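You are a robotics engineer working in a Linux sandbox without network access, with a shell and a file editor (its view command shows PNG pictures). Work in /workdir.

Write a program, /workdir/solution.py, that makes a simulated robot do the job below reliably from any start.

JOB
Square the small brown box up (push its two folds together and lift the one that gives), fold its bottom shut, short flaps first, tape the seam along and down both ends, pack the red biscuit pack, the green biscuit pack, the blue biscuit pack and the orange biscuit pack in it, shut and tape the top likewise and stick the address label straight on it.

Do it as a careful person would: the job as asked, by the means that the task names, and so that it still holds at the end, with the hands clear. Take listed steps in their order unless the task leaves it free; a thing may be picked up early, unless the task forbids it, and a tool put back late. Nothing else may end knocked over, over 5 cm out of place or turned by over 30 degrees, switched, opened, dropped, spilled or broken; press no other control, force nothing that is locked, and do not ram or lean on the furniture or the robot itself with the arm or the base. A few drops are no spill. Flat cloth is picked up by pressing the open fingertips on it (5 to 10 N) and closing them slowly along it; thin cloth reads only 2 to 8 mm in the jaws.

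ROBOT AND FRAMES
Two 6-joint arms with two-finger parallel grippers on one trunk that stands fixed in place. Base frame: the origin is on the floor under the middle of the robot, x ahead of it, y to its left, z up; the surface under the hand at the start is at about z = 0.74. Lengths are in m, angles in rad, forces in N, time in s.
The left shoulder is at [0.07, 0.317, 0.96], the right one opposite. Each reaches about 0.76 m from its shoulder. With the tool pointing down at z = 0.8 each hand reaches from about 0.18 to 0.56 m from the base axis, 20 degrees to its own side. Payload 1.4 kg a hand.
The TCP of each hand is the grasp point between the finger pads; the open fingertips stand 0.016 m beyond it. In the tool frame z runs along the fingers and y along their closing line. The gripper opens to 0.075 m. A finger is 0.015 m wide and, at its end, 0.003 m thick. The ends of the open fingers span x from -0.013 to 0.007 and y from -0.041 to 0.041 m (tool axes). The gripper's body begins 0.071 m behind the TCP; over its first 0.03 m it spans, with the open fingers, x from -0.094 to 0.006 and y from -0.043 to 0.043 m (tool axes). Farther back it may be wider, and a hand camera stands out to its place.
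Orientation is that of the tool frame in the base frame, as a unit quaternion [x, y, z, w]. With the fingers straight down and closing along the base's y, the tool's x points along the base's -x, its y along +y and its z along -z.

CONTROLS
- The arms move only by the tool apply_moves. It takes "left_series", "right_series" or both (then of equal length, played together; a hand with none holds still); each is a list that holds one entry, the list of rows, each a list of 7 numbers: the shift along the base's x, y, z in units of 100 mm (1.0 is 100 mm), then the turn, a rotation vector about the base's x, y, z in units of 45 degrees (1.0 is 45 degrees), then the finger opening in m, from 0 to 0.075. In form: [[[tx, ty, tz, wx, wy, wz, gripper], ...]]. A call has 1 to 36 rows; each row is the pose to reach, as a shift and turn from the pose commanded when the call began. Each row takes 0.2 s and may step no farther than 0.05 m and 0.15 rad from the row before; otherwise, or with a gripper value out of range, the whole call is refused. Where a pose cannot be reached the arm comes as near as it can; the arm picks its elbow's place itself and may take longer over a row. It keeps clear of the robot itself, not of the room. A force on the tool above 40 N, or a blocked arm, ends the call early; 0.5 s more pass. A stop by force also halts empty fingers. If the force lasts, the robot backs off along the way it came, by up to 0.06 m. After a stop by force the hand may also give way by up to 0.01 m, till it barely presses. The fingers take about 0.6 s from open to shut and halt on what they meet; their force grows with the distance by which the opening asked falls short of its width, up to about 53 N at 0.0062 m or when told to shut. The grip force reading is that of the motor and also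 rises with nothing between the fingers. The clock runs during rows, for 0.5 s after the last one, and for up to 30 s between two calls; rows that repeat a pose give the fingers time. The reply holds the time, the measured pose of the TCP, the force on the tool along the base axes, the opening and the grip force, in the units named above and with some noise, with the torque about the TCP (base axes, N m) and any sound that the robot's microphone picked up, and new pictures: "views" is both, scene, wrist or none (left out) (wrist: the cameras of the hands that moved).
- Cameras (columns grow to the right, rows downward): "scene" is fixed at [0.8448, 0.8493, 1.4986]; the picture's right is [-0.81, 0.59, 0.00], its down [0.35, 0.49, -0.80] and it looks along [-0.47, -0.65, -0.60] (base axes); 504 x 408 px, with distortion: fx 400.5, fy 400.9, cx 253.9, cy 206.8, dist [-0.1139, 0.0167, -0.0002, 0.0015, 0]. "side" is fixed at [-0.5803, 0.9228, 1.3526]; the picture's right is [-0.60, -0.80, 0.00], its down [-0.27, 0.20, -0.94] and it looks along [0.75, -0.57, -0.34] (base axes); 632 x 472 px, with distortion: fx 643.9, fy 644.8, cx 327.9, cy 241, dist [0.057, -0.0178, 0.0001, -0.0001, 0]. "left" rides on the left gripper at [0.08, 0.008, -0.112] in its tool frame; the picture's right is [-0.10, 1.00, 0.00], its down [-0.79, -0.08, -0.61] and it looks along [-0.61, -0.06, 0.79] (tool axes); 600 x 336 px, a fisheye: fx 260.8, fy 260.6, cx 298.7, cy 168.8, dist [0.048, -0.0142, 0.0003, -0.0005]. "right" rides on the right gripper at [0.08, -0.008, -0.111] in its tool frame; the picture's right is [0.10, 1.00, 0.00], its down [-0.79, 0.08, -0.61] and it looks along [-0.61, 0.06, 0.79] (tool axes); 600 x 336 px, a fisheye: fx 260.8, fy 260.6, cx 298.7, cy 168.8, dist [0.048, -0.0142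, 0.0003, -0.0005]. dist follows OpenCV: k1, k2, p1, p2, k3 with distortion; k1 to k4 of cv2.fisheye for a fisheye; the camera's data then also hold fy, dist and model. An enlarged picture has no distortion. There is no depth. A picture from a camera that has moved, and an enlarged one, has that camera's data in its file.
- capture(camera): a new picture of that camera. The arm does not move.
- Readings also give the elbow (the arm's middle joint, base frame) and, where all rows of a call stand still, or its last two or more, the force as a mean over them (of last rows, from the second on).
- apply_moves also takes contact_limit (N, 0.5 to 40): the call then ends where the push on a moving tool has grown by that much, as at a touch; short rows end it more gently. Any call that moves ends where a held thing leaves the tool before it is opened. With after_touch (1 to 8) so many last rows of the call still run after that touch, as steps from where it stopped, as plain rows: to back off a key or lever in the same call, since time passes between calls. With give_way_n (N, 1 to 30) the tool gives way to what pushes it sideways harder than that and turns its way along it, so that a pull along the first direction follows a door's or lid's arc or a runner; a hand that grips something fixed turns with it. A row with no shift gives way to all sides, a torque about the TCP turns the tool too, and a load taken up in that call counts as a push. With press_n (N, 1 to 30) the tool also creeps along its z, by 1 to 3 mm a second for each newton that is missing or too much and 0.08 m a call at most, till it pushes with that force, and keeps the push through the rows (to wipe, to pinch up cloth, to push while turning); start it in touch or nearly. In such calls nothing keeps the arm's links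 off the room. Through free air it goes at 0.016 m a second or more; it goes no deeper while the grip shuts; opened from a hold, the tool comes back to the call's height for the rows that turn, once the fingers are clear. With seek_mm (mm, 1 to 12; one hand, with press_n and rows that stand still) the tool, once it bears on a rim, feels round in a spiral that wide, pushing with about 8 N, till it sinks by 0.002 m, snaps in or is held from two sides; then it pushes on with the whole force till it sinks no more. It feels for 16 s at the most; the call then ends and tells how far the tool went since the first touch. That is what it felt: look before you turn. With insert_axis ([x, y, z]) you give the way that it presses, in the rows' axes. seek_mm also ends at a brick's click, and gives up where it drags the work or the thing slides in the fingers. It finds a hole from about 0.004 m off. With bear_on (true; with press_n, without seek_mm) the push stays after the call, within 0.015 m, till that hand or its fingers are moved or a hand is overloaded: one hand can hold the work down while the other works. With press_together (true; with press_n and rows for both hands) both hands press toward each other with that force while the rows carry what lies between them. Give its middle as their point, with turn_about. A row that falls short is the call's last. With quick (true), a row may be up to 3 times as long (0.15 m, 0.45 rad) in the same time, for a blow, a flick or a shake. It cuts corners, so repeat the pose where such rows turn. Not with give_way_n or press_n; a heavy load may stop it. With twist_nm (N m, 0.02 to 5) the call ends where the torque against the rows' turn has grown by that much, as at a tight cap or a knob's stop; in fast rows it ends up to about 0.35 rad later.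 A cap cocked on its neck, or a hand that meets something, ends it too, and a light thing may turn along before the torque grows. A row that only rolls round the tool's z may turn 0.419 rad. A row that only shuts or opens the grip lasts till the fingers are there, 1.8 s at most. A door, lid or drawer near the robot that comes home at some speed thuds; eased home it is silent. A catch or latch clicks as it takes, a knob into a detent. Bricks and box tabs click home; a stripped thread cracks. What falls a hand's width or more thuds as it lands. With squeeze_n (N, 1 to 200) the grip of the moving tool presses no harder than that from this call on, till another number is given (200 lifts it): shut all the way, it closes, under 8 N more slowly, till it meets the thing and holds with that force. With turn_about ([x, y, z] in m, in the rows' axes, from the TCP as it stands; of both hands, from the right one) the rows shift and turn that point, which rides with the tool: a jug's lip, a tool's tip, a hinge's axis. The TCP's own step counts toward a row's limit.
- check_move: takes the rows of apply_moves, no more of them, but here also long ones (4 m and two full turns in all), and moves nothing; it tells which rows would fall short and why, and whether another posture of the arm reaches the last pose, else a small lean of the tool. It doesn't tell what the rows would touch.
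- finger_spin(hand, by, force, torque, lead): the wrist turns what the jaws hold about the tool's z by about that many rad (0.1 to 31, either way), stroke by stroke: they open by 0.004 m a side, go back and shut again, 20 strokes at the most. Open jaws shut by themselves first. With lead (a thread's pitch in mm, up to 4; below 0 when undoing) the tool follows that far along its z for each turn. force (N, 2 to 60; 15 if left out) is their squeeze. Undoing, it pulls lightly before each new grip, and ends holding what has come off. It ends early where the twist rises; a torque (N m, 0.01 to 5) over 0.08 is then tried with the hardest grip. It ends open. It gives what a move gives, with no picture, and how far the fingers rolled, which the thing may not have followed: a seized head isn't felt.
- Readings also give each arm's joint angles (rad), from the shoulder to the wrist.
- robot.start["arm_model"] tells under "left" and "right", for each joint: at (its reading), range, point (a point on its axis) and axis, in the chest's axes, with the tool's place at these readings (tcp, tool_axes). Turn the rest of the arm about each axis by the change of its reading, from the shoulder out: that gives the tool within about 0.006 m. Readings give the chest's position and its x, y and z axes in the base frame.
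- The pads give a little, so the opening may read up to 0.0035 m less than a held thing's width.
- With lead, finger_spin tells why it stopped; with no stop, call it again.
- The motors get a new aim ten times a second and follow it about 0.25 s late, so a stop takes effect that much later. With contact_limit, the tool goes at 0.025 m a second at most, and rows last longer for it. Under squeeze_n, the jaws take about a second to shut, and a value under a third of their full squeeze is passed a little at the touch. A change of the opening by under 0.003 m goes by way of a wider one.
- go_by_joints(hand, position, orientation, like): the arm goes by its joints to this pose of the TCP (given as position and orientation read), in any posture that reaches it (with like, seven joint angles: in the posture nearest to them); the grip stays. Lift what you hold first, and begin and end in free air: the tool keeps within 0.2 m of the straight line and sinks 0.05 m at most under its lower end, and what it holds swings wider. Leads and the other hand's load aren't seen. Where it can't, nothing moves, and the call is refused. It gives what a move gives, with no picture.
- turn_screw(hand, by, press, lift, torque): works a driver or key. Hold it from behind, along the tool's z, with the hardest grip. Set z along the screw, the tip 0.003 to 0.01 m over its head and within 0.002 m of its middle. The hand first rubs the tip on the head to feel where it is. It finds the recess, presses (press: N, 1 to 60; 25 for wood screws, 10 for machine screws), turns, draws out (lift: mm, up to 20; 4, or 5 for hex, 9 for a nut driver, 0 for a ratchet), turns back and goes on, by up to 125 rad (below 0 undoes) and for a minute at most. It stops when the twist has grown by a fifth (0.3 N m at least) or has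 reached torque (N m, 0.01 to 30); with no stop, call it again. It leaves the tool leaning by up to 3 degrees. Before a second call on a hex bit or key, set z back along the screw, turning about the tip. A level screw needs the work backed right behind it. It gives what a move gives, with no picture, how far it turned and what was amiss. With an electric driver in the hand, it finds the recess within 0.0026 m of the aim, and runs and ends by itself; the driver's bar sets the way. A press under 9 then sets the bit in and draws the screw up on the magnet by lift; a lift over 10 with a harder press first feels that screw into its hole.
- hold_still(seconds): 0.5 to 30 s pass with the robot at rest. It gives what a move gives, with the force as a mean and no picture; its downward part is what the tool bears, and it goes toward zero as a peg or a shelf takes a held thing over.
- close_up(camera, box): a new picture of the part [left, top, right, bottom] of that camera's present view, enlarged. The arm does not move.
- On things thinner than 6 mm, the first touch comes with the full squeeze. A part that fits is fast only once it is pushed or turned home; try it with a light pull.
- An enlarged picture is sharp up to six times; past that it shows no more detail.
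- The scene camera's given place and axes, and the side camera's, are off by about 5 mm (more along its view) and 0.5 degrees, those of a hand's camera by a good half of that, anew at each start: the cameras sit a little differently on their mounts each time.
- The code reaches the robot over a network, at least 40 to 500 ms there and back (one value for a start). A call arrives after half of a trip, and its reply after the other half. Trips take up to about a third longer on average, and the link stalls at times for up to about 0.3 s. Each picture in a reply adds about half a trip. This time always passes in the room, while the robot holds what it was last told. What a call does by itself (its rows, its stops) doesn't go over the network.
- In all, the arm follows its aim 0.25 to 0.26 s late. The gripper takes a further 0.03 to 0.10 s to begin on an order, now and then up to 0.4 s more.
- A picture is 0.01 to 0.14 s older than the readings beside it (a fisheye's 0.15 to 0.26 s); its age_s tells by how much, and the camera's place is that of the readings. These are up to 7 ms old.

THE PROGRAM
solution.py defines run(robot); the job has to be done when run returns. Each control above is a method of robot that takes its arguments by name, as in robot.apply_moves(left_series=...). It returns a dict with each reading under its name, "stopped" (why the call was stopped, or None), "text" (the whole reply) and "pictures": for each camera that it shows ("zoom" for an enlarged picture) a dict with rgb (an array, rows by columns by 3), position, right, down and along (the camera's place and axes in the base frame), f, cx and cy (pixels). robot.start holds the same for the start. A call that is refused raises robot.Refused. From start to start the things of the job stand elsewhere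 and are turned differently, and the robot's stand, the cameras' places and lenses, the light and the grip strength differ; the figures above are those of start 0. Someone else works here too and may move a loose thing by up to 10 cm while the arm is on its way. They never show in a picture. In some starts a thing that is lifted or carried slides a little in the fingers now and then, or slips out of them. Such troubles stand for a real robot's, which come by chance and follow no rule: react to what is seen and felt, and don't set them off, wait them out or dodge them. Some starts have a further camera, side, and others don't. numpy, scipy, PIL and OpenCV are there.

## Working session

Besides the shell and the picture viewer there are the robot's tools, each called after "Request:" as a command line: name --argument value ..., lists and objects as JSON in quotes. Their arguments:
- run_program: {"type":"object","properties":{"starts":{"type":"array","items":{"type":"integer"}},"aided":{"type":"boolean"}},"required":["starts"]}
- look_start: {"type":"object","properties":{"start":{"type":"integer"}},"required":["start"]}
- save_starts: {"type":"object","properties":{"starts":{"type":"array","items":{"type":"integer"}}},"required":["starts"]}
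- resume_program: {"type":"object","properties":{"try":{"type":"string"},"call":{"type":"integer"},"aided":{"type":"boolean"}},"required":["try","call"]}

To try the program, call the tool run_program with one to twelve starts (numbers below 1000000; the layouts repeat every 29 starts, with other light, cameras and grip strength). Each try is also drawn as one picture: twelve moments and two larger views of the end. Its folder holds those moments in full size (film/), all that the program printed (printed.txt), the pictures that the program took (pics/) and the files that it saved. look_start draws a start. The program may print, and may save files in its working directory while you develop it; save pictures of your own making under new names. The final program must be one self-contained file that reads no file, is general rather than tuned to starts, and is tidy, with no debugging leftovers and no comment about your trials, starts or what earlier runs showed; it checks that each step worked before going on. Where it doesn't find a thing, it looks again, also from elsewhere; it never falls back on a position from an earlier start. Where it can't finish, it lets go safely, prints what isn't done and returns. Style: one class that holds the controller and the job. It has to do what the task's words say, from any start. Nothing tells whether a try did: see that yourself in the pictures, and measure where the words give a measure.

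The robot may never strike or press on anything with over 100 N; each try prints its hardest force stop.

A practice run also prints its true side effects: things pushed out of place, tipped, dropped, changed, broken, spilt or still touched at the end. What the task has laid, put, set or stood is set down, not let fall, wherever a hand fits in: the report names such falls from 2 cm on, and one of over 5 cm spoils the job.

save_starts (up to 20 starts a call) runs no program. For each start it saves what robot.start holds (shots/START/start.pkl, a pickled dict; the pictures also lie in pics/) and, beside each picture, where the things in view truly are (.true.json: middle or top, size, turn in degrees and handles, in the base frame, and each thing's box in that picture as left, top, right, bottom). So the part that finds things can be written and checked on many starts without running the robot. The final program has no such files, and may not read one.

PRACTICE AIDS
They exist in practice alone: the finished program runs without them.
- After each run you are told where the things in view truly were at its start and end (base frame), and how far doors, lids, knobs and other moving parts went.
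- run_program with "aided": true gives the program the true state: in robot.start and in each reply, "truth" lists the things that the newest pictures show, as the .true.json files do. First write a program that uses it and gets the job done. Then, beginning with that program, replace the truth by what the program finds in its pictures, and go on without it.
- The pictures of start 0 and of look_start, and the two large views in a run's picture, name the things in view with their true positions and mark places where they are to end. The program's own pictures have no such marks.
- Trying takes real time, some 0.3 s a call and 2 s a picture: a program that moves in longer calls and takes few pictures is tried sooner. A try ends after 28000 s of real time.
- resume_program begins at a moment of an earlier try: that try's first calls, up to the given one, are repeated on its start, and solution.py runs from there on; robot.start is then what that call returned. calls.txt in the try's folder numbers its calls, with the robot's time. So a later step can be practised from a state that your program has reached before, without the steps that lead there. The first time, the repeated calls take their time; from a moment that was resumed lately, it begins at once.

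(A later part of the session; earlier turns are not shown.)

```bash
cd /workdir; cat lib.py; cat kin.py; cat vis.py
```

```text
import numpy as np, json, time, builtins
from kin import *
from vis import *
np.set_printoptions(precision=4,suppress=True,linewidth=200)
_log=open('log.txt','a',buffering=1)
def print(*a,**k): builtins.print(*a,**k,file=_log)
HANDS=('left','right')
FRIC=np.array([.35,1.12,1.15,1.35,1.0,1.05])*D
KP=np.array([80,80,80,10,10,10.])
OFFS={1:{'left':[-0.2,0.7,-1.6,2.4,1,0.6],'right':[-1.8,2.3,-1.7,3.9,-1.2,-4.4]},3:{'left':[0.4,.8,-1.2,2.2,2.8,-1.3],'right':[-2.4,0,-.1,2.3,-3.6,-4.8]}}
def tool(z,x):
    z=np.asarray(z,float);z=z/np.linalg.norm(z);x=np.asarray(x,float);x=x-z*(x@z);x/=np.linalg.norm(x)
    return np.column_stack([x,np.cross(z,x),z])
def aim(yaw=0,tilt=0,roll=0):
    return rz(yaw*D)@ry(-tilt*D)@DOWN@rz(roll*D)
class Bot:
    def __init__(s,robot,start=None):
        s.r=robot;s.last=robot.start;s.T={}
        s.off={h:np.array(OFFS[start][h])*D if start in OFFS else np.zeros(6) for h in HANDS}
        s.cmd={h:s.read(h) for h in HANDS};s.des={h:s.pose(h) for h in HANDS};s.qd={h:s.q(h) for h in HANDS}
        s.grip={h:min(0.075,s.last[h+'_width']) for h in HANDS};s.sg={h:np.zeros(6) for h in HANDS};s.bias={h:np.zeros(6) for h in HANDS}
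        s.force={h:np.zeros(3) for h in HANDS};s.load={h:None for h in HANDS};s.fric=FRIC.copy()
    def save(s):
        import pickle;pickle.dump({k:v for k,v in s.__dict__.items() if k not in('r','last','pic')},open(f'state_{s.n}.pkl','wb'));print('SAVED at call',s.n)
    def restore(s,f):
        import pickle;s.__dict__.update(pickle.load(open(f,'rb')))
        if type(s.r).__name__=='Mock':s.r.mock_set(s)
    n=0
    def call(s,name,**k):
        r=getattr(s.r,name)(**k);s.n+=1
        if 'left_position' in r:s.last=r
        if r.get('truth'):s.T={t['name']:t for t in r['truth']}
        s.pic=r
        if name in('capture','close_up','hold_still'):s.keep()
        return r
    def keep(s):
        import pickle
        with open('states.pkl','ab') as f:pickle.dump({k:v for k,v in s.__dict__.items() if k not in('r','last','pic','cams')},f)
    def resume(s,run,n):
        import pickle
        with open(f'/workdir/runs/{run}/states.pkl','rb') as f:
            while True:
                d=pickle.load(f)
                if d.get('n')==n:break
        d.pop('fake',None);s.__dict__.update(d)
        if type(s.r).__name__=='Mock':s.r.mock_set(s)
    def read(s,h): return np.array(s.last[h+'_position']),Rot.from_quat(s.last[h+'_orientation']).as_matrix()
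    def q(s,h): return np.delete(s.last[h+'_joint angles'],2)
    def pose(s,h): return fk(h,s.q(h)+s.off[h])
    def show(s,tag='',hands=HANDS):
        L=s.last
        for h in hands:
            p,R=s.pose(h);c,C=s.des[h]
            print(f"[{s.n}] {tag} {h[0].upper()} p={p.round(3)} dp={np.round((p-c)*1000).astype(int)} dr={np.round(logR(R@C.T)/D,1)} F={L[h+'_contact_force']} w={L[h+'_width']}",L['stopped'] or '')
    def sync(s,h,p,R):
        q=ik(h,p,R)[0]-s.off[h];P,Q=fk(h,q)
        s.call('go_by_joints',hand=h,position=P.tolist(),orientation=Rot.from_matrix(Q).as_quat().tolist())
        s.cmd[h]=(P,Q);s.des[h]=(np.array(p,float),R);s.qd[h]=q;s.sg[h]=np.zeros(6);s.keep()
    def move(s,left=None,right=None,step=0.025,rstep=0.08,hold=0,**kw):
        """each: list of (p,R,grip,force) waypoints, None entries keep; both lists in step"""
        W={h:(w if isinstance(w,list) else [w]) for h,w in (('left',left),('right',right)) if w is not None}
        n=max(len(w) for w in W.values())
        path={h:[] for h in W};cur={h:(*s.des[h],s.grip[h],s.force[h]) for h in W}
        for i in range(n):
            nxt={};k=1
            for h,w in W.items():
                t=tuple(w[min(i,len(w)-1)])+(None,)*3
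                nxt[h]=tuple(cur[h][j] if t[j] is None else np.asarray(t[j],float) for j in range(4))
                k=max(k,int(np.ceil(np.linalg.norm(nxt[h][0]-cur[h][0])/step-1e-6)),int(np.ceil(np.linalg.norm(logR(nxt[h][1]@cur[h][1].T))/rstep-1e-6)),int(np.ceil(np.linalg.norm(nxt[h][3]-cur[h][3])/3)))
            for h in W:
                a,b=cur[h],nxt[h];w=logR(b[1]@a[1].T)
                for j in range(1,k+1):
                    f=j/k;path[h].append((a[0]+f*(b[0]-a[0]),rv(f*w)@a[1],a[2]+f*(b[2]-a[2]),a[3]+f*(b[3]-a[3])))
                cur[h]=b
        rows={}
        for h in W:
            path[h]+=[path[h][-1]]*hold;rows[h]=[];worst=(9,None)
            for p,R,g,F in path[h]:
                q,m=ik(h,p,R);J=jac(h,q);q=q-s.off[h]
                s.sg[h]=np.clip(s.sg[h]+(q-s.qd[h])/(0.15*D),-1,1);s.qd[h]=q
                Wr=np.r_[F,0,0,0]
                if s.load[h] is not None and len(s.load[h])>2:Wr[3:]=np.cross(R@s.load[h][2],F)
                if s.load[h] is not None: G=np.array([0,0,s.load[h][0]]);Wr=Wr+np.r_[G,np.cross(R@s.load[h][1],G)]
                qc=q+s.fric*s.sg[h]+s.bias[h]+J.T@Wr/KP
                m=min(m,(qc-LO).min(),(HI-qc).min())
                if m<worst[0]:worst=(m,qc,len(rows[h]),p)
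                qc=np.clip(qc,LO+.01,HI-.01);qc[2]=max(qc[2],0.33)
                rows[h].append((*fk(h,qc),float(np.clip(g,0,.075))))
                if np.linalg.norm(rows[h][-1][0]-p)>.14 and len(rows[h])==len(path[h]):print('  !! far',h,np.linalg.norm(rows[h][-1][0]-p).round(3))
            if worst[0]<0.01:print('  !! margin',h,round(worst[0],3),(worst[1]/D).round(),f'row {worst[2]}/{len(rows[h])}',worst[3].round(2))
            s.des[h]=cur[h][:2];s.grip[h]=float(cur[h][2]);s.force[h]=cur[h][3]
        if type(s.r).__name__=='Mock':
            import body
            c=min((*body.clearance({k:ik(k,*(path[k][i][:2] if k in W else s.des[k]))[0] for k in HANDS},{k:path[k][i][2] if k in W else s.grip[k] for k in HANDS},s.G if s.load['right'] else None),i) for i in range(len(path[h])))
            c2=min((*body.clearance({k:ik(k,*(rows[k][i][:2] if k in W else s.cmd[k]))[0] for k in HANDS},{k:path[k][i][2] if k in W else s.grip[k] for k in HANDS}),i) for i in range(len(path[h])))
            if c2[0]<.022:print('  !! near cmd',round(c2[0],3),c2[1],f'row {c2[2]}/{len(path[h])}')
            if c[0]<.015:print('  !! near',round(c[0],3),c[1],f'row {c[2]}/{len(path[h])}')
        out={h:[] for h in W};prev={h:(*s.cmd[h],0) for h in W}
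        for i in range(len(rows[h])):
            k=max(int(np.ceil(max(np.linalg.norm(rows[h][i][0]-prev[h][0])/.048,np.linalg.norm(logR(rows[h][i][1]@prev[h][1].T))/.145,1e-3))) for h in W)
            for h in W:
                a,b=prev[h],rows[h][i];w=logR(b[1]@a[1].T)
                out[h]+=[(a[0]+j/k*(b[0]-a[0]),rv(j/k*w)@a[1],b[2]) for j in range(1,k+1)];prev[h]=b
        rows=out;N=len(rows[h]);views=kw.pop('views',None);i=0
        while i<N:
            j=min(N,i+36)
            for h in W:
                for k in range(i,j):
                    if np.linalg.norm(logR(rows[h][k][1]@s.cmd[h][1].T))>2.9: j=k;break
            a=dict(kw)
            if views and j==N:a['views']=views
            for h in W:
                c,C=s.cmd[h]
                a[h+'_series']=[[[*map(float,(p-c)*10),*map(float,logR(R@C.T)/(np.pi/4)),g] for p,R,g in rows[h][i:j]]]
            L=s.call('apply_moves',**a)
            extra=[l for l in L['text'].split('\n') if not l.startswith(('time','left_','right_','chest','left joints','right joints','stops so far'))]
            if extra: print('  TEXT',extra)
            for h in W:
                s.cmd[h]=rows[h][j-1][:2]
                with open('joints.jsonl','a') as f: f.write(json.dumps(dict(h=h,t=L['time'],qc=ik(h,*s.cmd[h])[0].tolist(),qd=s.qd[h].tolist(),sg=s.sg[h].tolist(),q=s.q(h).tolist(),F=L[h+'_contact_force'],T=L[h+'_ft_torque'],odd=bool(extra) or j<N))+'\n')
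            if L['stopped'] or any('short' in l for l in extra):
                for h in (HANDS if L['stopped'] else W):s.cmd[h]=s.read(h);s.des[h]=s.pose(h);s.qd[h]=s.q(h);s.force[h]=np.zeros(3);s.sg[h]=np.zeros(6)
                s.keep()
                if 'contact_limit' not in kw:s.show('STOP');s.cap('scene');s.cap('side');raise SystemExit
                return False
            i=j
        s.keep();return True
    def rebase(s,h,F):
        """the place reached becomes the aim; the push is carried on as force F"""
        s.des[h]=(s.pose(h)[0],s.des[h][1]);s.qd[h]=ik(h,*s.des[h])[0]-s.off[h];s.force[h]=np.array(F,float);return s.des[h][0]
    def go(s,h,p=None,R=None,g=None,F=None,**kw): return s.move(**{h:(p,R,g,F)},**kw)
    def angles(s,tag=''):
        t=s.T
        print('   ',tag,' '.join(f"{n[16:].replace(' flap','').replace(' bottom','B').replace(' top','T').replace(' wall','W')}={v['now']:g}" for n,v in sorted(t.items()) if 'now' in v),[(v['centre'],v['yaw'],v['tilt']) for n,v in t.items() if n=='small brown box'])
    def cap(s,c): return s.call('capture',camera=c)['pictures'][c]
    def zoom(s,c,box): return s.call('close_up',camera=c,box=[int(b) for b in box])['pictures']['zoom']
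    def look(s,c,P,rad):
        if not hasattr(s,'cams'):s.cams={}
        if c not in s.cams:s.cams[c]=s.cap(c)
        cam=s.cams[c]
        u=project(cam,np.array([P]))[0];k=cam['f']*rad/np.linalg.norm(np.array(P)-cam['position'])
        H,W=cam['rgb'].shape[:2]
        return s.zoom(c,[max(0,u[0]-k*1.25),max(0,u[1]-k),min(W,u[0]+k*1.25),min(H,u[1]+k)])
import numpy as np
from scipy.spatial.transform import Rotation as Rot
def rv(v): return Rot.from_rotvec(np.asarray(v,float)).as_matrix()
def rx(a): return rv([a,0,0])
def ry(a): return rv([0,a,0])
def rz(a): return rv([0,0,a])
def logR(R): return Rot.from_matrix(R).as_rotvec()
D=np.pi/180
DOWN=np.diag([-1.,1,-1])
def fk_model(m,q,chest=(0,0,0.96)):
    p=np.array(m['tcp']);R=np.array(m['tool_axes']).T
    for j in range(6,-1,-1):
        ax=np.array(m['axis'][j]);
        if np.linalg.norm(ax)<.5: continue
        T=rv(ax/np.linalg.norm(ax)*(q[j]-m['at'][j]));o=np.array(m['point'][j])
        p=o+T@(p-o);R=T@R
    return p+chest,R
if __name__=='__main__':
    import pickle
    np.set_printoptions(precision=4,suppress=True)
    for s in (0,1,3,8):
      st=pickle.load(open(f'shots/{s}/start.pkl','rb'))
      for h in ('left','right'):
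        m=st['arm_model'][h]
        print(s,h)
        for q in ([0,0,0,np.pi/2,0,np.pi/2,0],[0,0,0,np.pi/2,np.pi/2,np.pi/2,0],[0,0,0,np.pi/2,0,np.pi/2+.5,0],[0,0,0,np.pi/2,0,np.pi/2,0.5]):
            p,R=fk_model(m,q);print(p,R[:,0],R[:,2])

LO=np.array([-2.58309,-1.53589,0.03491,-1.53589,0.03491,-2.05949]);HI=np.array([3.01942,2.05949,3.05433,1.53589,3.10669,2.05949])
SIDE={'left':1,'right':-1}
def ik(hand,p,R):
    """joints (6) and margin (rad, negative: out of range/reach)"""
    s=SIDE[hand]
    w=np.asarray(p)-0.044*R[:,0]-0.1664*R[:,2]-[0.06,0.3*s,0.96]
    h=np.arctan2(w[1],w[0]); L=rz(-h)@R
    z=L[:,2]; yaw=np.arcsin(np.clip(z[1],-1,1)); pitch=np.arctan2(-z[2],z[0])
    B=(ry(pitch)@rz(yaw)).T@L
    roll=np.arctan2(B[1,0],-B[2,0])
    r=np.hypot(w[0],w[1])-0.02-0.0739*np.cos(pitch); u=w[2]+0.0739*np.sin(pitch)
    a,b=0.264,0.25224; d=np.hypot(r,u)
    c=(d*d-a*a-b*b)/(2*a*b)
    e=np.arccos(np.clip(c,-1,1))
    q2=np.arctan2(r,u)-np.arctan2(b*np.sin(e),a+b*np.cos(e)); q4=e+0.24017
    q=np.array([-s*h,q2,q4,pitch+np.pi/2-q2-q4,np.pi/2+s*yaw,-s*roll])
    m=min((q-LO).min(),(HI-q).min(),(a+b-d)*10)
    return q,m
def fk(hand,q,full=False):
    s=SIDE[hand]; H=rz(-s*q[0]); o=np.array([0.06,0.3*s,0.96])
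    j2=o+H@[0.02,0,0]; el=j2+H@ry(q[1])@[0,0,0.264]; j5=el+H@ry(q[1]+q[2])@[-0.06,0,0.245]
    P=H@ry(q[1]+q[2]+q[3]-np.pi/2); j6=j5+P@[0.0739,0,0]
    R=P@rz(s*(q[4]-np.pi/2))@rx(-s*q[5])@np.array([[0,0,1.],[0,1,0],[-1,0,0]])
    p=j6+0.1664*R[:,2]+0.044*R[:,0]
    return (p,R,j2,el,j5,j6) if full else (p,R)
def jac(hand,q):
    p,R=fk(hand,q);J=np.zeros((6,6))
    for i in range(6):
        d=np.array(q,float);d[i]+=1e-6;p2,R2=fk(hand,d);J[:3,i]=(p2-p)/1e-6;J[3:,i]=logR(R2@R.T)/1e-6
    return J
import numpy as np, cv2, json
from PIL import Image
from kin import *
def project(c,P):
    X=(np.asarray(P,float)-c['position'])@np.array([c['right'],c['down'],c['along']]).T
    m=c.get('model');fy=c.get('fy',c['f'])
    if m=='fisheye':
        r=np.hypot(X[...,0],X[...,1])+1e-12;t=np.arctan2(r,X[...,2]);k=c['dist']
        d=t*(1+k[0]*t**2+k[1]*t**4+k[2]*t**6+k[3]*t**8)/r;x,y=X[...,0]*d,X[...,1]*d
    else:
        x,y=X[...,0]/X[...,2],X[...,1]/X[...,2]
        if m=='radial':
            k=c['dist'];r2=x*x+y*y;d=1+k[0]*r2+k[1]*r2**2+k[4]*r2**3
            x,y=x*d+2*k[2]*x*y+k[3]*(r2+2*x*x),y*d+k[2]*(r2+2*y*y)+2*k[3]*x*y
    return np.stack([c['f']*x+c['cx'],fy*y+c['cy']],-1)
def ray(c,uv):
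    uv=np.asarray(uv,float);x=np.stack([(uv[...,0]-c['cx'])/c['f'],(uv[...,1]-c['cy'])/c.get('fy',c['f'])],-1);m=c.get('model')
    if m=='fisheye':
        d=np.linalg.norm(x,axis=-1)+1e-12;t=d.copy();k=c['dist']
        for i in range(8):t=d/(1+k[0]*t**2+k[1]*t**4+k[2]*t**6+k[3]*t**8)
        X=np.concatenate([x*(np.sin(t)/d)[...,None],np.cos(t)[...,None]],-1)
    else:
        if m=='radial': x=cv2.undistortPoints(x.reshape(-1,1,2),np.eye(3),np.array(c['dist'],float)).reshape(x.shape)
        X=np.concatenate([x,np.ones_like(x[...,:1])],-1);X/=np.linalg.norm(X,axis=-1,keepdims=True)
    return X@np.array([c['right'],c['down'],c['along']])
def onz(c,uv,z):
    r=ray(c,uv);return c['position']+r*((z-c['position'][2])/r[...,2])[...,None]
def load(f):
    c=json.load(open(f[:-4]+'.json'))
    for k in('position','right','down','along'):c[k]=np.array(c[k])
    c['rgb']=np.array(Image.open(f).convert('RGB'));return c
def ortho(c,x0,x1,y0,y1,z,res=0.001,grid=0):
    xs=np.arange(x1,x0,-res);ys=np.arange(y1,y0,-res)
    P=np.stack([*np.meshgrid(xs,ys,indexing='ij'),np.full((len(xs),len(ys)),z)],-1)
    u=project(c,P).astype(np.float32);o=cv2.remap(c['rgb'],u[...,0],u[...,1],cv2.INTER_CUBIC)
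    if grid:
        for g in np.arange(np.ceil(x0/grid)*grid,x1,grid):
            i=int(round((x1-g)/res));cv2.line(o,(0,i),(12,i),(255,255,0),1);cv2.putText(o,f'{g:.2f}',(14,i+4),0,0.35,(255,255,0))
        for g in np.arange(np.ceil(y0/grid)*grid,y1,grid):
            i=int(round((y1-g)/res));cv2.line(o,(i,0),(i,12),(255,255,0),1);cv2.putText(o,f'{g:.2f}',(i-14,24),0,0.35,(255,255,0))
    return o
```

```bash
cd /workdir; cat job.py
```

```text
from lib import *
N='small brown box'
UP=np.array([0,0,1.]);Z3=np.zeros(3)
def kabsch(A,B):
    a,b=A.mean(0),B.mean(0);U,S,V=np.linalg.svd((B-b).T@(A-a));R=U@np.diag([1,1,np.linalg.det(U@V)])@V
    return R,b-R@a
def unit(v):return v/(np.linalg.norm(v)+1e-9)
def tipped(R,tip,y=0,z=0.015): return np.asarray(tip)-y*R[:,1]-z*R[:,2]
class Job(Bot):
    def box(s,tag=None):
        """truth: centre, axes, wall angle"""
        s.cap('scene');T=s.T
        th=[(180-v['now'] if 'back' in n else v['now']) for n,v in T.items() if n.endswith(' wall')]
        th=(th[0] if th else getattr(s,'th',90));s.th=th;t=th*D
        e=np.array([np.cos(t),np.sin(t),0]);n=np.array([np.sin(t),-np.cos(t),0]);X=np.array([1.,0,0]);Y=np.array([0,1.,0])
        W={'front':-.075*e-.00175*Y,'back':.075*e+.00175*Y,'right':.11*X+.00175*n,'left':-.11*X-.00175*n}
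        A=[];B=[]
        for w,c in W.items():
            k=N if w=='front' else f'{N} {w} wall'
            if k in T:A.append(c);B.append(T[k]['centre'])
            for f,sg in(('bottom',1),('top',-1)):
                k=f'{N} {w} {f} flap'
                if k in T:A.append(c+sg*UP*(.048 if w in('front','back') else .0445));B.append(T[k]['pivot'])
        R,c=kabsch(np.array(A),np.array(B))
        if type(s.r).__name__=='Mock':c,R=getattr(s,'fake',getattr(s,'B',(c,R)))
        s.B=(c,R)
        if tag:
            fl=' '.join(f"{n[16].upper()}{n.split()[4][0]}={v['now']:.0f}" for n,v in sorted(T.items()) if n.endswith('flap'))
            print(f"[{s.n}] {tag}: c={c.round(3)} X={R[:,0].round(2)} Z={R[:,2].round(2)} th={th} {fl}")
        return c,R,th
    def slide(s,goal=(.355,.035),yaw=-90):
        for i in range(6):
            c,B,th=s.box('blank');c=c*[1,1,0]+.752*UP
            a=(yaw*D-np.arctan2(B[1,0],B[0,0])+np.pi)%(2*np.pi)-np.pi;d=np.r_[goal-c[:2],0]
            if abs(a)<4*D and np.linalg.norm(d)<.015 or(i and type(s.r).__name__=='Mock'):break
            a=np.clip(a,-50*D,50*D)
            def W(f,z,F=0):
                o={}
                for h in HANDS:
                    Q=rz(a*(f-.5));R=Q@rx(-SIDE[h]*15*D)@DOWN
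                    o[h]=(tipped(R,c+f*d+Q@[0,SIDE[h]*.09,z]),R,0,F*(3*unit(d+np.cross(a*UP,Q@[0,SIDE[h]*.09,0]))-UP))
                return o
            s.move(**W(0,.04));s.move(**W(0,-.008),step=.012)
            s.move(**{h:[W(f,-.008,1)[h] for f in np.linspace(0,1,6)] for h in HANDS},step=.012,rstep=.05);s.show('slid')
            s.move(**W(1,.04))
    def square(s,over=145):
        c,B,th=s.box('flat');X=B[:,0]*[1,1,0];X/=np.linalg.norm(X);Q=rz(np.arctan2(X[1],X[0])+np.pi/2)
        c=c*[1,1,0]+.74*UP;L=c-.185*X;Rf=c+.185*X
        RL=Q@rx(-25*D)@DOWN;RR=Q@rx(15*D)@DOWN;w=.015;wide=.05
        pl=tipped(RL,L-.014*X);pr=tipped(RR,Rf+.02*X+.003*UP,-wide/2)
        s.move(left=(pl+.05*UP,RL,0),right=(pr+.05*UP,RR,wide))
        s.move(left=(pl-.008*UP,),right=(pr-.008*UP,),step=0.01);s.show('down')
        s.go('right',s.des['right'][0]-.05*X,step=0.008);s.show('felt');s.box('felt')
        p,R=s.pose('right');tip=p+.016*R[:,2]-wide/2*R[:,1]
        pr=tipped(RR,tip+.007*X+.008*UP,-w/2)
        s.move(right=[(p+.008*X,),(p+.008*X+.03*UP,),(pr+.015*UP,RR,w),(pr+.015*UP,)],step=.01)
        s.go('right',pr-.016*UP,step=.008);s.show('down2')
        s.go('right',s.des['right'][0]-.025*X,step=0.008);s.show('in')
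        s.rebase('left',3*X-5*UP);s.rebase('right',-5*X-3*UP)
        s.move(left=(None,None,None,10*X-6*UP),right=(None,None,None,-10*X-3*UP),hold=1);s.show('sq')
        pl=s.pose('left')[0];pr=s.pose('right')[0];o=pr-.15*X-.005*UP
        arc=lambda a:o+.15*(np.cos(a*D)*X+np.sin(a*D)*UP)
        s.move(left=(None,None,None,10*X-6*UP),right=(s.des['right'][0]+.025*UP,None,None,-10*X),step=0.006);s.box('10')
        for F in (14,18,22,26):
            if s.th>5 or (pr-s.pose('right')[0])@X-(s.pose('left')[0]-pl)@-X>.012:break
            s.move(left=(None,None,None,F*X-6*UP),right=(None,None,None,-F*X),hold=1);s.box(str(F))
        if s.th<=5 and type(s.r).__name__!="Mock":return False
        s.show('open')
        P=[(20,10,0),(30,6,0),(45,3.5,.5),(60,2.5,1.5),(75,2,3),(88,2,4)]
        s.move(left=[(None,None,None,min(F,4)*X-4*UP) for a,F,d in P],right=[(arc(a),Q@rx((15+max(a-20,0)*.37)*D)@DOWN,None,-F*X-d*UP) for a,F,d in P],step=0.01);s.box('up');s.show();s.look('scene',c+.08*UP,.2)
        s.move(left=[(pl-.02*X+.02*UP,None,None,Z3),(pl-.12*X+.10*UP,),(pl-.17*X+.17*UP,)],step=0.015);s.box('left off')
        W=lambda a,F:(arc(a),Q@rx((40+(a-88)/6)*D)@DOWN,None,F)
        s.move(right=[W(a,-(over-a)/30*X-(2.5+(over-a)/30)*UP) for a in np.linspace(88,over,8)],step=0.012);s.box('over');s.show();s.look('scene',c+.08*UP,.2)
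        s.move(right=[W(a,-2*UP) for a in np.linspace(over,88,8)],step=0.012);s.box('back')
        s.move(right=[(arc(88)+.02*UP+.01*X,None,None,Z3),(arc(88)+.04*UP+.08*X,)],step=0.012);s.box('rest');s.look('scene',c+.08*UP,.2)
        return True
    def spin(s,goal,yaw):
        """turn the shut box on the table with a fingertip of each hand"""
        o,Q=s.frame('spin');b=np.arctan2(Q[1,0],Q[0,0]);a=yaw*D-b;d=np.r_[goal-o[:2],0]
        def W(f,z,F=0):
            w={}
            for h in HANDS:
                r=rz(b+a*f)@[SIDE[h]*.045,SIDE[h]*.075,0];R=rz(a*(f-.5)*.5)@ry(-20*D)@rx(-SIDE[h]*25*D)@DOWN
                w[h]=(tipped(R,o+f*d+r+z*UP),R,0,F*(unit(d+np.cross(a*UP,r))-1.5*UP))
            return w
        s.move(**W(0,.04));s.move(**W(0,0),step=.012)
        s.move(**{h:[W(f,0,1)[h] for f in np.linspace(0,1,7)] for h in HANDS},step=.01,rstep=.05);s.show('slid')
        s.move(**W(1,.04));s.fake=(o+d-.048*UP,rz(a)@s.B[1]);s.box('spun')
    def tip(s,goal,F=3,t=55,p0=-50,p1=5,H=None,off=None,low=0):
        """quarter turn about the long axis, the side facing the robot goes up"""
        c,B,th=s.box('tip');X=B[:,0]*np.sign(-B[1,0])*[1,1,0];X=unit(X);a0=np.arctan2(X[1],X[0])+np.pi/2;fw=rz(a0)[:,0]
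        lying=abs(B[2,2])<.5;off=off or(.035 if lying else .055);g=c-off*fw-low*UP
        H=(H or(.123 if lying else .0785))+off
        def W(g,a,pitch,gap,F,lift=0):
            Q=rz(a);o={}
            for h in HANDS:
                R=rz(SIDE[h]*max(SIDE[h]*a,-.05))@ry(pitch*D)@rx(-SIDE[h]*t*D)@DOWN;n=SIDE[h]*Q[:,1]
                o[h]=(tipped(R,g+(.1135+gap)*n,-SIDE[h]*.003,.016),R,0,-F*n+lift*UP)
            return o
        def seq(*L):return {h:[w[h] for w in L] for h in HANDS}
        s.move(**W(g+.1*UP,a0,-20,.05,0));s.move(**W(g,a0,p0,.02,0));s.move(**seq(W(g,a0,p0,-.003,0),W(g,a0,p0,-.003,F)),step=0.006);s.box('held');s.show()
        zt=.74+np.hypot(H,c[2]-.74)+.015;up=g+fw*(goal[0]-g[0]);up[2]=zt;top=np.r_[goal[:2],zt];end=np.r_[goal[:2],.74+H]
        for F0 in ((.25,.5),(.75,1)):
            s.move(**seq(*[W(g+(up-g)*[f,f,np.sin(f*np.pi/2)],a0,p0+f*(p1-p0),-.003,F,.5) for f in F0]),step=0.01);s.box(f'lift {F0}')
        s.move(**seq(*[W(up+f*(top-up),a0+f*(goal[2]*D-a0),p1,-.003,F,.5) for f in(.33,.67,1)]),step=.008,rstep=.04);s.box('turned');s.show()
        s.move(**W(end,goal[2]*D,p1,-.003,F),step=.008);s.box('down')
        s.move(**seq(W(end,goal[2]*D,p1,-.003,0),W(end,goal[2]*D,p1,.04,0)),step=.008);s.fake=(end-off*UP,rz(goal[2]*D-a0)@rv(np.pi/2*rz(a0)[:,1])@B);s.box('free')

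    def frame(s,tag=None):
        """upright box: middle of the rim, axes (x away, y along the seam)"""
        c,B,th=s.box(tag);X=B[:,0]*np.sign(-B[1,0])*[1,1,0];s.Q=rz(np.arctan2(X[1],X[0])+np.pi/2);s.o=c+.048*UP;return s.o,s.Q
    def short_way(s,a,r=.045,F=0):
        o,Q=s.o,s.Q;W={}
        for h in HANDS:
            n=SIDE[h]*Q[:,1];e=-n*np.sin(a*D)+UP*np.cos(a*D);m=n*np.cos(a*D)+UP*np.sin(a*D)
            R=Q@ry(-(8 if h=='right' else 0)*D)@rx(-SIDE[h]*np.interp(a,[0,90,140],[50,25,5])*D)@DOWN
            W[h]=(tipped(R,o-.0035*UP+.11*n-.025*Q[:,0]+r*e+.006*m,0,.015),R,0,-F*m)
        return W
    def shorts(s,a0,a1,F=1.5):
        L=[s.short_way(a,F=F) for a in np.linspace(a0,a1,2+int(abs(a1-a0)/12))]
        s.move(**{h:[w[h] for w in L] for h in HANDS},step=.008)
    def long_way(s,h,a,r=.048,F=0,up=0):
        o,Q=s.o,s.Q
        n=SIDE[h]*Q[:,0];e=-n*np.sin(a*D)+UP*np.cos(a*D);m=n*np.cos(a*D)+UP*np.sin(a*D)
        p=np.interp(a,[0,30,70],[25,20,0])*(h=='left')
        R=Q@ry(-p*D)@rx(-50*D)@DOWN if h=='left' else Q@aim(25,55)
        return tipped(R,o+.075*n+SIDE[h]*.035*Q[:,1]+r*e+(.0035+.007*np.cos(a*D)+.025*np.sin(np.clip(p-a,0,p)*D))*m+up*UP,0,.016),R,0,-F*m
    def long(s,h,a0,a1,F=2):
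        s.move(**{h:[s.long_way(h,a,F=F) for a in np.linspace(a0,a1,2+int(abs(a1-a0)/12))]},step=.008)
    def st(s,t,see=True):
        s.cap('side');s.box(t);s.show()
        if see:s.look('side',s.o,.2)
    def shut(s):
        s.frame('shut');assert abs(s.B[1][2,2])>.95;s.move(**s.short_way(-25));s.shorts(-25,135);s.st('short',0);s.shorts(135,60,0);s.longs()
    def far(s,a,g,F=Z3,r=.05,y=.086,t=69,out=0,up=0):
        o,Q=s.o,s.Q;T=Q@ry(-a*D);R=T@aim(-90,t)
        return tipped(R,o+Q@[.075,y,up]+T@[.00175+out,0,r],0,.008),R,g,F
    def carry(s,goal,yaw,a0,a1,F=Z3):
        """move the box by the pinched far flap"""
        o=s.o;b=np.arctan2(s.Q[1,0],s.Q[0,0]);L=[]
        for f in np.linspace(0,1,5):
            s.o=o+f*(np.r_[goal,o[2]]-o);s.Q=rz(b+f*(yaw*D-b));L.append(s.far(a0+f*(a1-a0),0,F))
        s.move(left=L,step=.012,rstep=.06);s.fake=(s.o-.048*UP,s.Q@rz(-np.pi/2));return s.o,s.Q,s.Q[:,0],s.Q[:,1]
    def longs(s,goal=(.44,.02),yaw=56):
        o,Q=s.frame('sprung');X,Y=Q[:,0],Q[:,1]
        s.move(left=[(s.des['left'][0]+.08*UP+.07*Y,Q@ry(-20*D)@rx(-50*D)@DOWN),s.far(15,.045,r=.09,y=.16),s.far(0,.045,r=.07,y=.15)],right=[(s.des['right'][0]+.08*UP-.02*Y,Q@ry(-15*D)@rx(45*D)@DOWN),(o+[-.06,-.2,.12],aim(10,30))])
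        s.move(left=s.far(0,.045),step=.01)
        s.go('left',g=0,hold=4,squeeze_n=30);s.st('pinched',0)
        o,Q,X,Y=s.carry((.41,.02),28,0,0);s.st('turned',0)
        R=Q@aim(-85,-33.5);p=tipped(R,o-.025*X+.055*Y,0,.016);hi=[(p+.06*UP,Q@ry(-6*D)@Q.T@R,0,Z3),(p+.11*UP-.01*X,Q@ry(-18*D)@Q.T@R)]
        s.move(right=hi[::-1]);s.move(right=(p-.006*UP,R,0,-2*UP),step=.01);s.st('held',0)
        s.move(left=[s.far(a,0,-3*UP) for a in(0,15,30,43)],step=.008,rstep=.06);s.st('43',0)
        s.move(right=hi+[(o+[-.02,-.17,.13],aim(60,50))],step=.015)
        s.move(left=[s.far(a,0,-3*UP) for a in(55,63)],step=.008,rstep=.06)
        o,Q,X,Y=s.carry(goal,yaw,63,63);s.st('turned',0)
        s.move(right=[s.near(-25,up=.04),s.near(-20)],step=.015)
        for A in((0,10,20,30),(45,60,75,90)):
            s.move(left=[s.far(63,0,-3*UP-5*np.cos(a*D)*X*(a>0)) for a in A],right=[s.near(a,6*(a>0)) for a in A],step=.008);s.st(f'near {A[-1]}',0)
        s.go('right',F=-9*UP)
        s.move(left=[s.far(a,0) for a in(55,40)]+[s.far(38,.03)]*3+[s.far(38,.03,r=.08,y=.14)],step=.01);s.st('released',0);s.flat()
    def near(s,a,F=0,r=.06,up=0,y=0,yaw=30):
        T=s.Q@ry(a*D);R=s.Q@aim(yaw,np.interp(a,[0,90],[60,50]))
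        return tipped(R,s.o+s.Q@[-.075,y,up]+T@[-.0035-.002*np.cos(a*D),0,r],0,.016),R,0,F*T[:,0]
    def flat(s,y=.04):
        o,Q=s.frame();X,Y=Q[:,0],Q[:,1];R=Q@aim(-90,55);w=.045
        def top(a,F,r=.055,up=0,y=y,R=R):
            T=Q@ry(-a*D);return tipped(R,o+Q@[.0765,y,up]+T@[.0035,0,r],w/2+.0015,.016),R,w,-F*T[:,0]
        s.move(left=[top(25,0,up=.05,y=.1),top(25,0,up=.04),top(25,0)],step=.012)
        s.move(left=[top(a,F) for a,F in((36,1),(48,2),(60,3.5),(75,5),(90,6),(90,11))],step=.008);s.st('both',0)
        s.move(right=[(s.des['right'][0]+.04*UP-.03*X,None,None,Z3),(o+[-.02,-.22,.08],aim(60,45))]);s.move(left=[top(90,11,R=Q@aim(-90,28)),top(90,20,R=Q@aim(-90,28))]);s.st('free')

ROLLER=np.array([.2335,-.013,0])
def gunR(phi,head=0):
    """gun axes (u,v,w) upright, roller ahead and phi below level"""
    return rz(head*D)@ry(phi*D)@rx(90*D)
class Tape(Job):
    def gun_at(s):
        t=s.T['red tape gun'];return np.array(t['handles'][0]),rz((t['yaw']-getattr(s,'gyaw',0))*D)
    def held(s,p,R,at=ROLLER):
        """tool pose for the gun's point `at` at p with axes R"""
        g,G=s.G;return np.asarray(p)+R@(g-at),R@G
    def gun_now(s):
        p,R=s.pose('right');g,G=s.G;Rg=R@G.T;return p+Rg@(ROLLER-g),Rg
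    def take_gun(s,beta=25,u=.035,w=-.004):
        s.go('right',[.36,-.3,.90],aim(0,20),views='wrist');t=s.T['red tape gun'];print(t)
        H=np.array(t['handles'][0]);c=np.array(t['centre'])-H
        yaw=np.arctan2(c[1],c[0])-np.arctan2(.0245,.0915);Rg=rz(yaw);print('yaw',yaw/D);s.home=(H,Rg)
        s.G=(np.array([u,0,w]),aim(0,beta));p,R=s.held(H,Rg,Z3)
        s.move(right=[(p-.06*R[:,2],R,.05),(p,)],step=.015,hold=1);s.show('at',['right'])
        s.go('right',g=0,hold=4);s.show('grip',['right']);s.cap('right');print(s.T['red tape gun'])
        s.load['right']=(4,s.G[1].T@(np.array([.115,.035,0])-s.G[0]))
        s.go('right',p+.1*UP,step=.015,views='wrist');s.show('lift',['right']);print(s.T['red tape gun'])
    def swing(s,h,p,R,n=6,**k):
        """straight in joint space"""
        a=ik(h,*s.des[h])[0];b=ik(h,p,R)[0]
        return s.move(**{h:[fk(h,a+f*(b-a)) for f in np.linspace(0,1,n+1)[1:]]},**k)
    def gun_truth(s,cam='right',first=False):
        if first:return np.array([0.362,-0.298,0.777]),None,rz(0)
        for c in(cam,'scene','side','left'):
            s.cap(c)
            if 'red tape gun' in s.T:break
        if 'red tape gun' not in s.T:
            print('gun unseen');P,Rg=s.gun_now();return P-Rg@ROLLER,Rg@[.0915,.0245,0],Rg
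        t=s.T['red tape gun'];H=np.array(t['handles'][0]);c=np.array(t['centre'])-H
        return H,c,rz(np.arctan2(c[1],c[0])-np.arctan2(.0245,.0915))
    def grab(s,H,Rg,G):
        s.G=G;p,R=s.held(H,Rg,Z3)
        s.move(right=[(p+.06*UP,R,.05),(p,)],step=.015,hold=1)
        s.go('right',g=0,hold=4,squeeze_n=200);s.show('grip',['right'])
        s.load['right']=(4,s.G[1].T@(np.array([.115,.035,0])-s.G[0]))
    def regrip(s):
        s.grip['right']=.075;s.swing('right',[.33,-.26,.91],aim(0,15));H,c,Rg=s.gun_truth(first=True);s.home=(H,Rg)
        s.grab(H,Rg,(np.array([.035,0,-.006]),aim(0,15)))
        P=H+[0,-.13,0];a=np.arctan2(Rg[1,0],Rg[0,0]);b=75*D
        s.move(right=[s.held(H+f*(P-H)+z*UP,rz(a+f*(b-a)),Z3) for f,z in((0,.03),(.5,.035),(1,.03),(1,0))],step=.015)
        s.load['right']=None;s.go('right',hold=1);s.go('right',g=.05,hold=2);s.go('right',s.des['right'][0]+.07*UP)
        H,c,Rg=s.gun_truth() if type(s.r).__name__!='Mock' else (P,0,rz(b));print('parked',H,np.arctan2(Rg[1,0],Rg[0,0])/D);s.park=(H,Rg)
        s.G=(np.array([.04,0,-.006]),aim(180,-12));p,R=s.held(H,Rg,Z3);s.swing('right',p+.06*UP,R,rstep=.14)
        s.grab(H,Rg,s.G)
        s.go('right',p+.1*UP,step=.015);s.fix_grip()
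        s.swing('right',*s.held([.5,-.25,.9],gunR(80,-50)),n=8);s.fix_grip()
    def fix_grip(s):
        if type(s.r).__name__=='Mock':return
        H,c,_=s.gun_truth();p,R=s.pose('right');g,G=s.G;Rg=R@G.T
        n=Rg@unit(np.array([.0915,.0245,0]));Rg=rv(np.cross(n,unit(c)))@Rg
        s.G=(Rg.T@(p-H),Rg.T@R);s.load['right']=(4,s.G[1].T@(np.array([.115,.035,0])-s.G[0]),s.G[1].T@(ROLLER-s.G[0]));print('grip',s.G[0].round(4),(logR(s.G[1]@aim(180,-12).T)/D).round(1),'len',np.linalg.norm(c).round(4))
    def at(s,t,z,phi,F=(0,0)):
        """roller middle t from the start wall, z over the rim"""
        Y=s.Q[:,1];hd=np.arctan2(-Y[1],-Y[0])/D
        return (*s.held(s.o+(t-.1135)*Y+z*UP,gunR(phi,hd)),0,F[0]*Y+F[1]*UP)
    def roll(s,tag,L,see=True,**k):
        ok=s.move(right=[s.at(*w) for w in L],**{'step':.006,'rstep':.05,**k});o,Q=s.o,s.Q;s.box(tag)
        P,Rg=s.gun_now();d=s.Q.T@(P-s.o);print('    roller t,z,x',(np.array([d[1]+.1135,d[2],d[0]])*1000).round(),'phi',(np.arctan2(-Rg[2,0],-Rg[:,0]@s.Q[:,1])/D).round())
        if type(s.r).__name__!='Mock':
            H,c,_=s.gun_truth('side');Rg=rv(np.cross(Rg@unit(np.array([.0915,.0245,0])),unit(c)))@Rg;P=H+Rg@ROLLER;d=s.Q.T@(P-s.o)
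            print('    truth  t,z,x',(np.array([d[1]+.1135,d[2],d[0]])*1000).round(),'phi',(np.arctan2(-Rg[2,0],-Rg[:,0]@s.Q[:,1])/D).round())
        if see:s.look('side',P,.1);s.look('scene',P,.1);s.cap('left')
    def aside(s,y=0,F=10):
        o,Q=s.o,s.Q;R=Q@ry(40*D)@aim(-90,17);p=tipped(R,o+Q@[.058,y,.002],0,.016)
        s.move(left=[(None,Q@aim(-90,38),None,Z3),(s.des['left'][0]+.04*UP+.03*Q[:,1],),(p+.04*UP+.03*Q[:,1]+.02*Q[:,0],R,0)]);s.st('left up')
        s.move(left=[(p+.02*UP,),(p,),(p,R,0,-F*UP)],step=.012);s.st('aside',0)
    e=np.zeros(3)
    def where(s):
        P,Rg=s.gun_now();d=s.Q.T@(P-s.o);return np.array([d[1]+.1135,d[2],d[0]])
    def step(s,t,z,phi,F,free,tag='',gain=.7,**k):
        """one move; the error along the free axes is fed back"""
        e=s.e;p,R,g,f=s.at(t+e[0],z+e[1],phi,F);s.go('right',p+e[2]*s.Q[:,0],R,g,f,**{'step':.006,'rstep':.05,**k})
        m=s.where();s.e=e+gain*(np.array([t,z,0])-m)*free
        print(f'[{s.n}] {tag} want',round(t*1e3),round(z*1e3),phi,F,'got',(m*1e3).round(),'e',(s.e*1e3).round());return m
    def see(s,tag):
        s.box(tag);P=s.gun_now()[0];s.look('side',P,.1);s.look('scene',P,.1)
    def park_gun(s):
        H,Rg=s.park;Y=s.Q[:,1];P,R=s.gun_now()
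        s.move(right=[s.at(.27,.045,72),s.held([.46,-.2,.95],gunR(80,-45))])
        s.go('left',s.des['left'][0]+.05*UP+.03*s.Q[:,0],F=Z3)
        s.swing('right',*s.held(H+.1*UP,Rg,Z3),n=8);s.fix_grip();s.move(right=[s.held(H+z*UP,Rg,Z3) for z in(.03,0)],step=.015)
        s.load['right']=None;s.go('right',hold=1);s.go('right',g=.05,hold=2);s.go('right',s.des['right'][0]+.07*UP);s.show('parked',['right'])
        print(s.gun_truth())
    def easy(s,h,p,R):
        """R leaned outward as far as the wrist needs"""
        q=ik(h,p,R)[0];ax=rz(-SIDE[h]*q[0])[:,1]
        for a in np.arange(0,45,1.5):
            E=rv(-a*D*ax)@R
            if ik(h,p,E)[1]>.05:return E
        return R
    def pack(s,name,sx,sy):
        s.cap('scene')
        if name not in s.T:s.cap('side')
        t=s.T[name];c=np.array(t['centre']);G=aim(-90,-15 if sy>0 else 3);g=np.array([0,-.03 if sy>0 else .039,.014])
        P=max((rz((t['yaw']+k)*D) for k in(-90,90)),key=lambda P:ik('left',c+P@g,P@G)[1]);p,R=c+P@g,P@G
        E=lambda p,R:(p,s.easy('left',p,R))
        s.grip['left']=.072;s.swing('left',*E(p+.12*UP,R),rstep=.14);s.move(left=[E(p+.04*UP,R),(p,R)],step=.015,hold=1)
        s.go('left',g=0,hold=5,squeeze_n=20);s.show('grip',['left']);s.load['left']=(.9,G.T@-g)
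        o,Q=s.frame(name);lean=-15 if sx>0 else 5;T=Q@ry(lean*D);low=.019*np.cos(lean*D)+.025*abs(np.sin(lean*D))
        def at(x,y,z,T=T):return E(o*[1,1,0]+Q@[x,y,z]+T@g,T@G)
        x=.035 if sx>0 else -.021;y=.063 if sy>0 else -.049;y0=.05 if sy>0 else -.042
        s.move(left=[E(p+.04*UP,R),E(p*[1,1,0]+.98*UP,R)]);s.swing('left',*at(0,y0,.97,Q),rstep=.12)
        s.move(left=[at(0,y0,.92,Q),at(.4*x,y0,.85),at(x,y0,.82),at(x,y,.80)],step=.015);s.show('in',['left'])
        s.move(left=at(x,y,.747+low+.002),step=.01,hold=1);s.show('set',['left']);s.load['left']=None
        s.go('left',g=.059,hold=2);s.move(left=[at(x,y,.81),at(0,y0,.86,Q),at(0,y0,.95,Q)],step=.015)
        o,Q=s.frame('packed');s.cap('left');t=s.T.get(name)
        if t:print('   ',(Q.T@(t['centre']-o*[1,1,0])*1000).round(),t['yaw'],t['tilt'])
```

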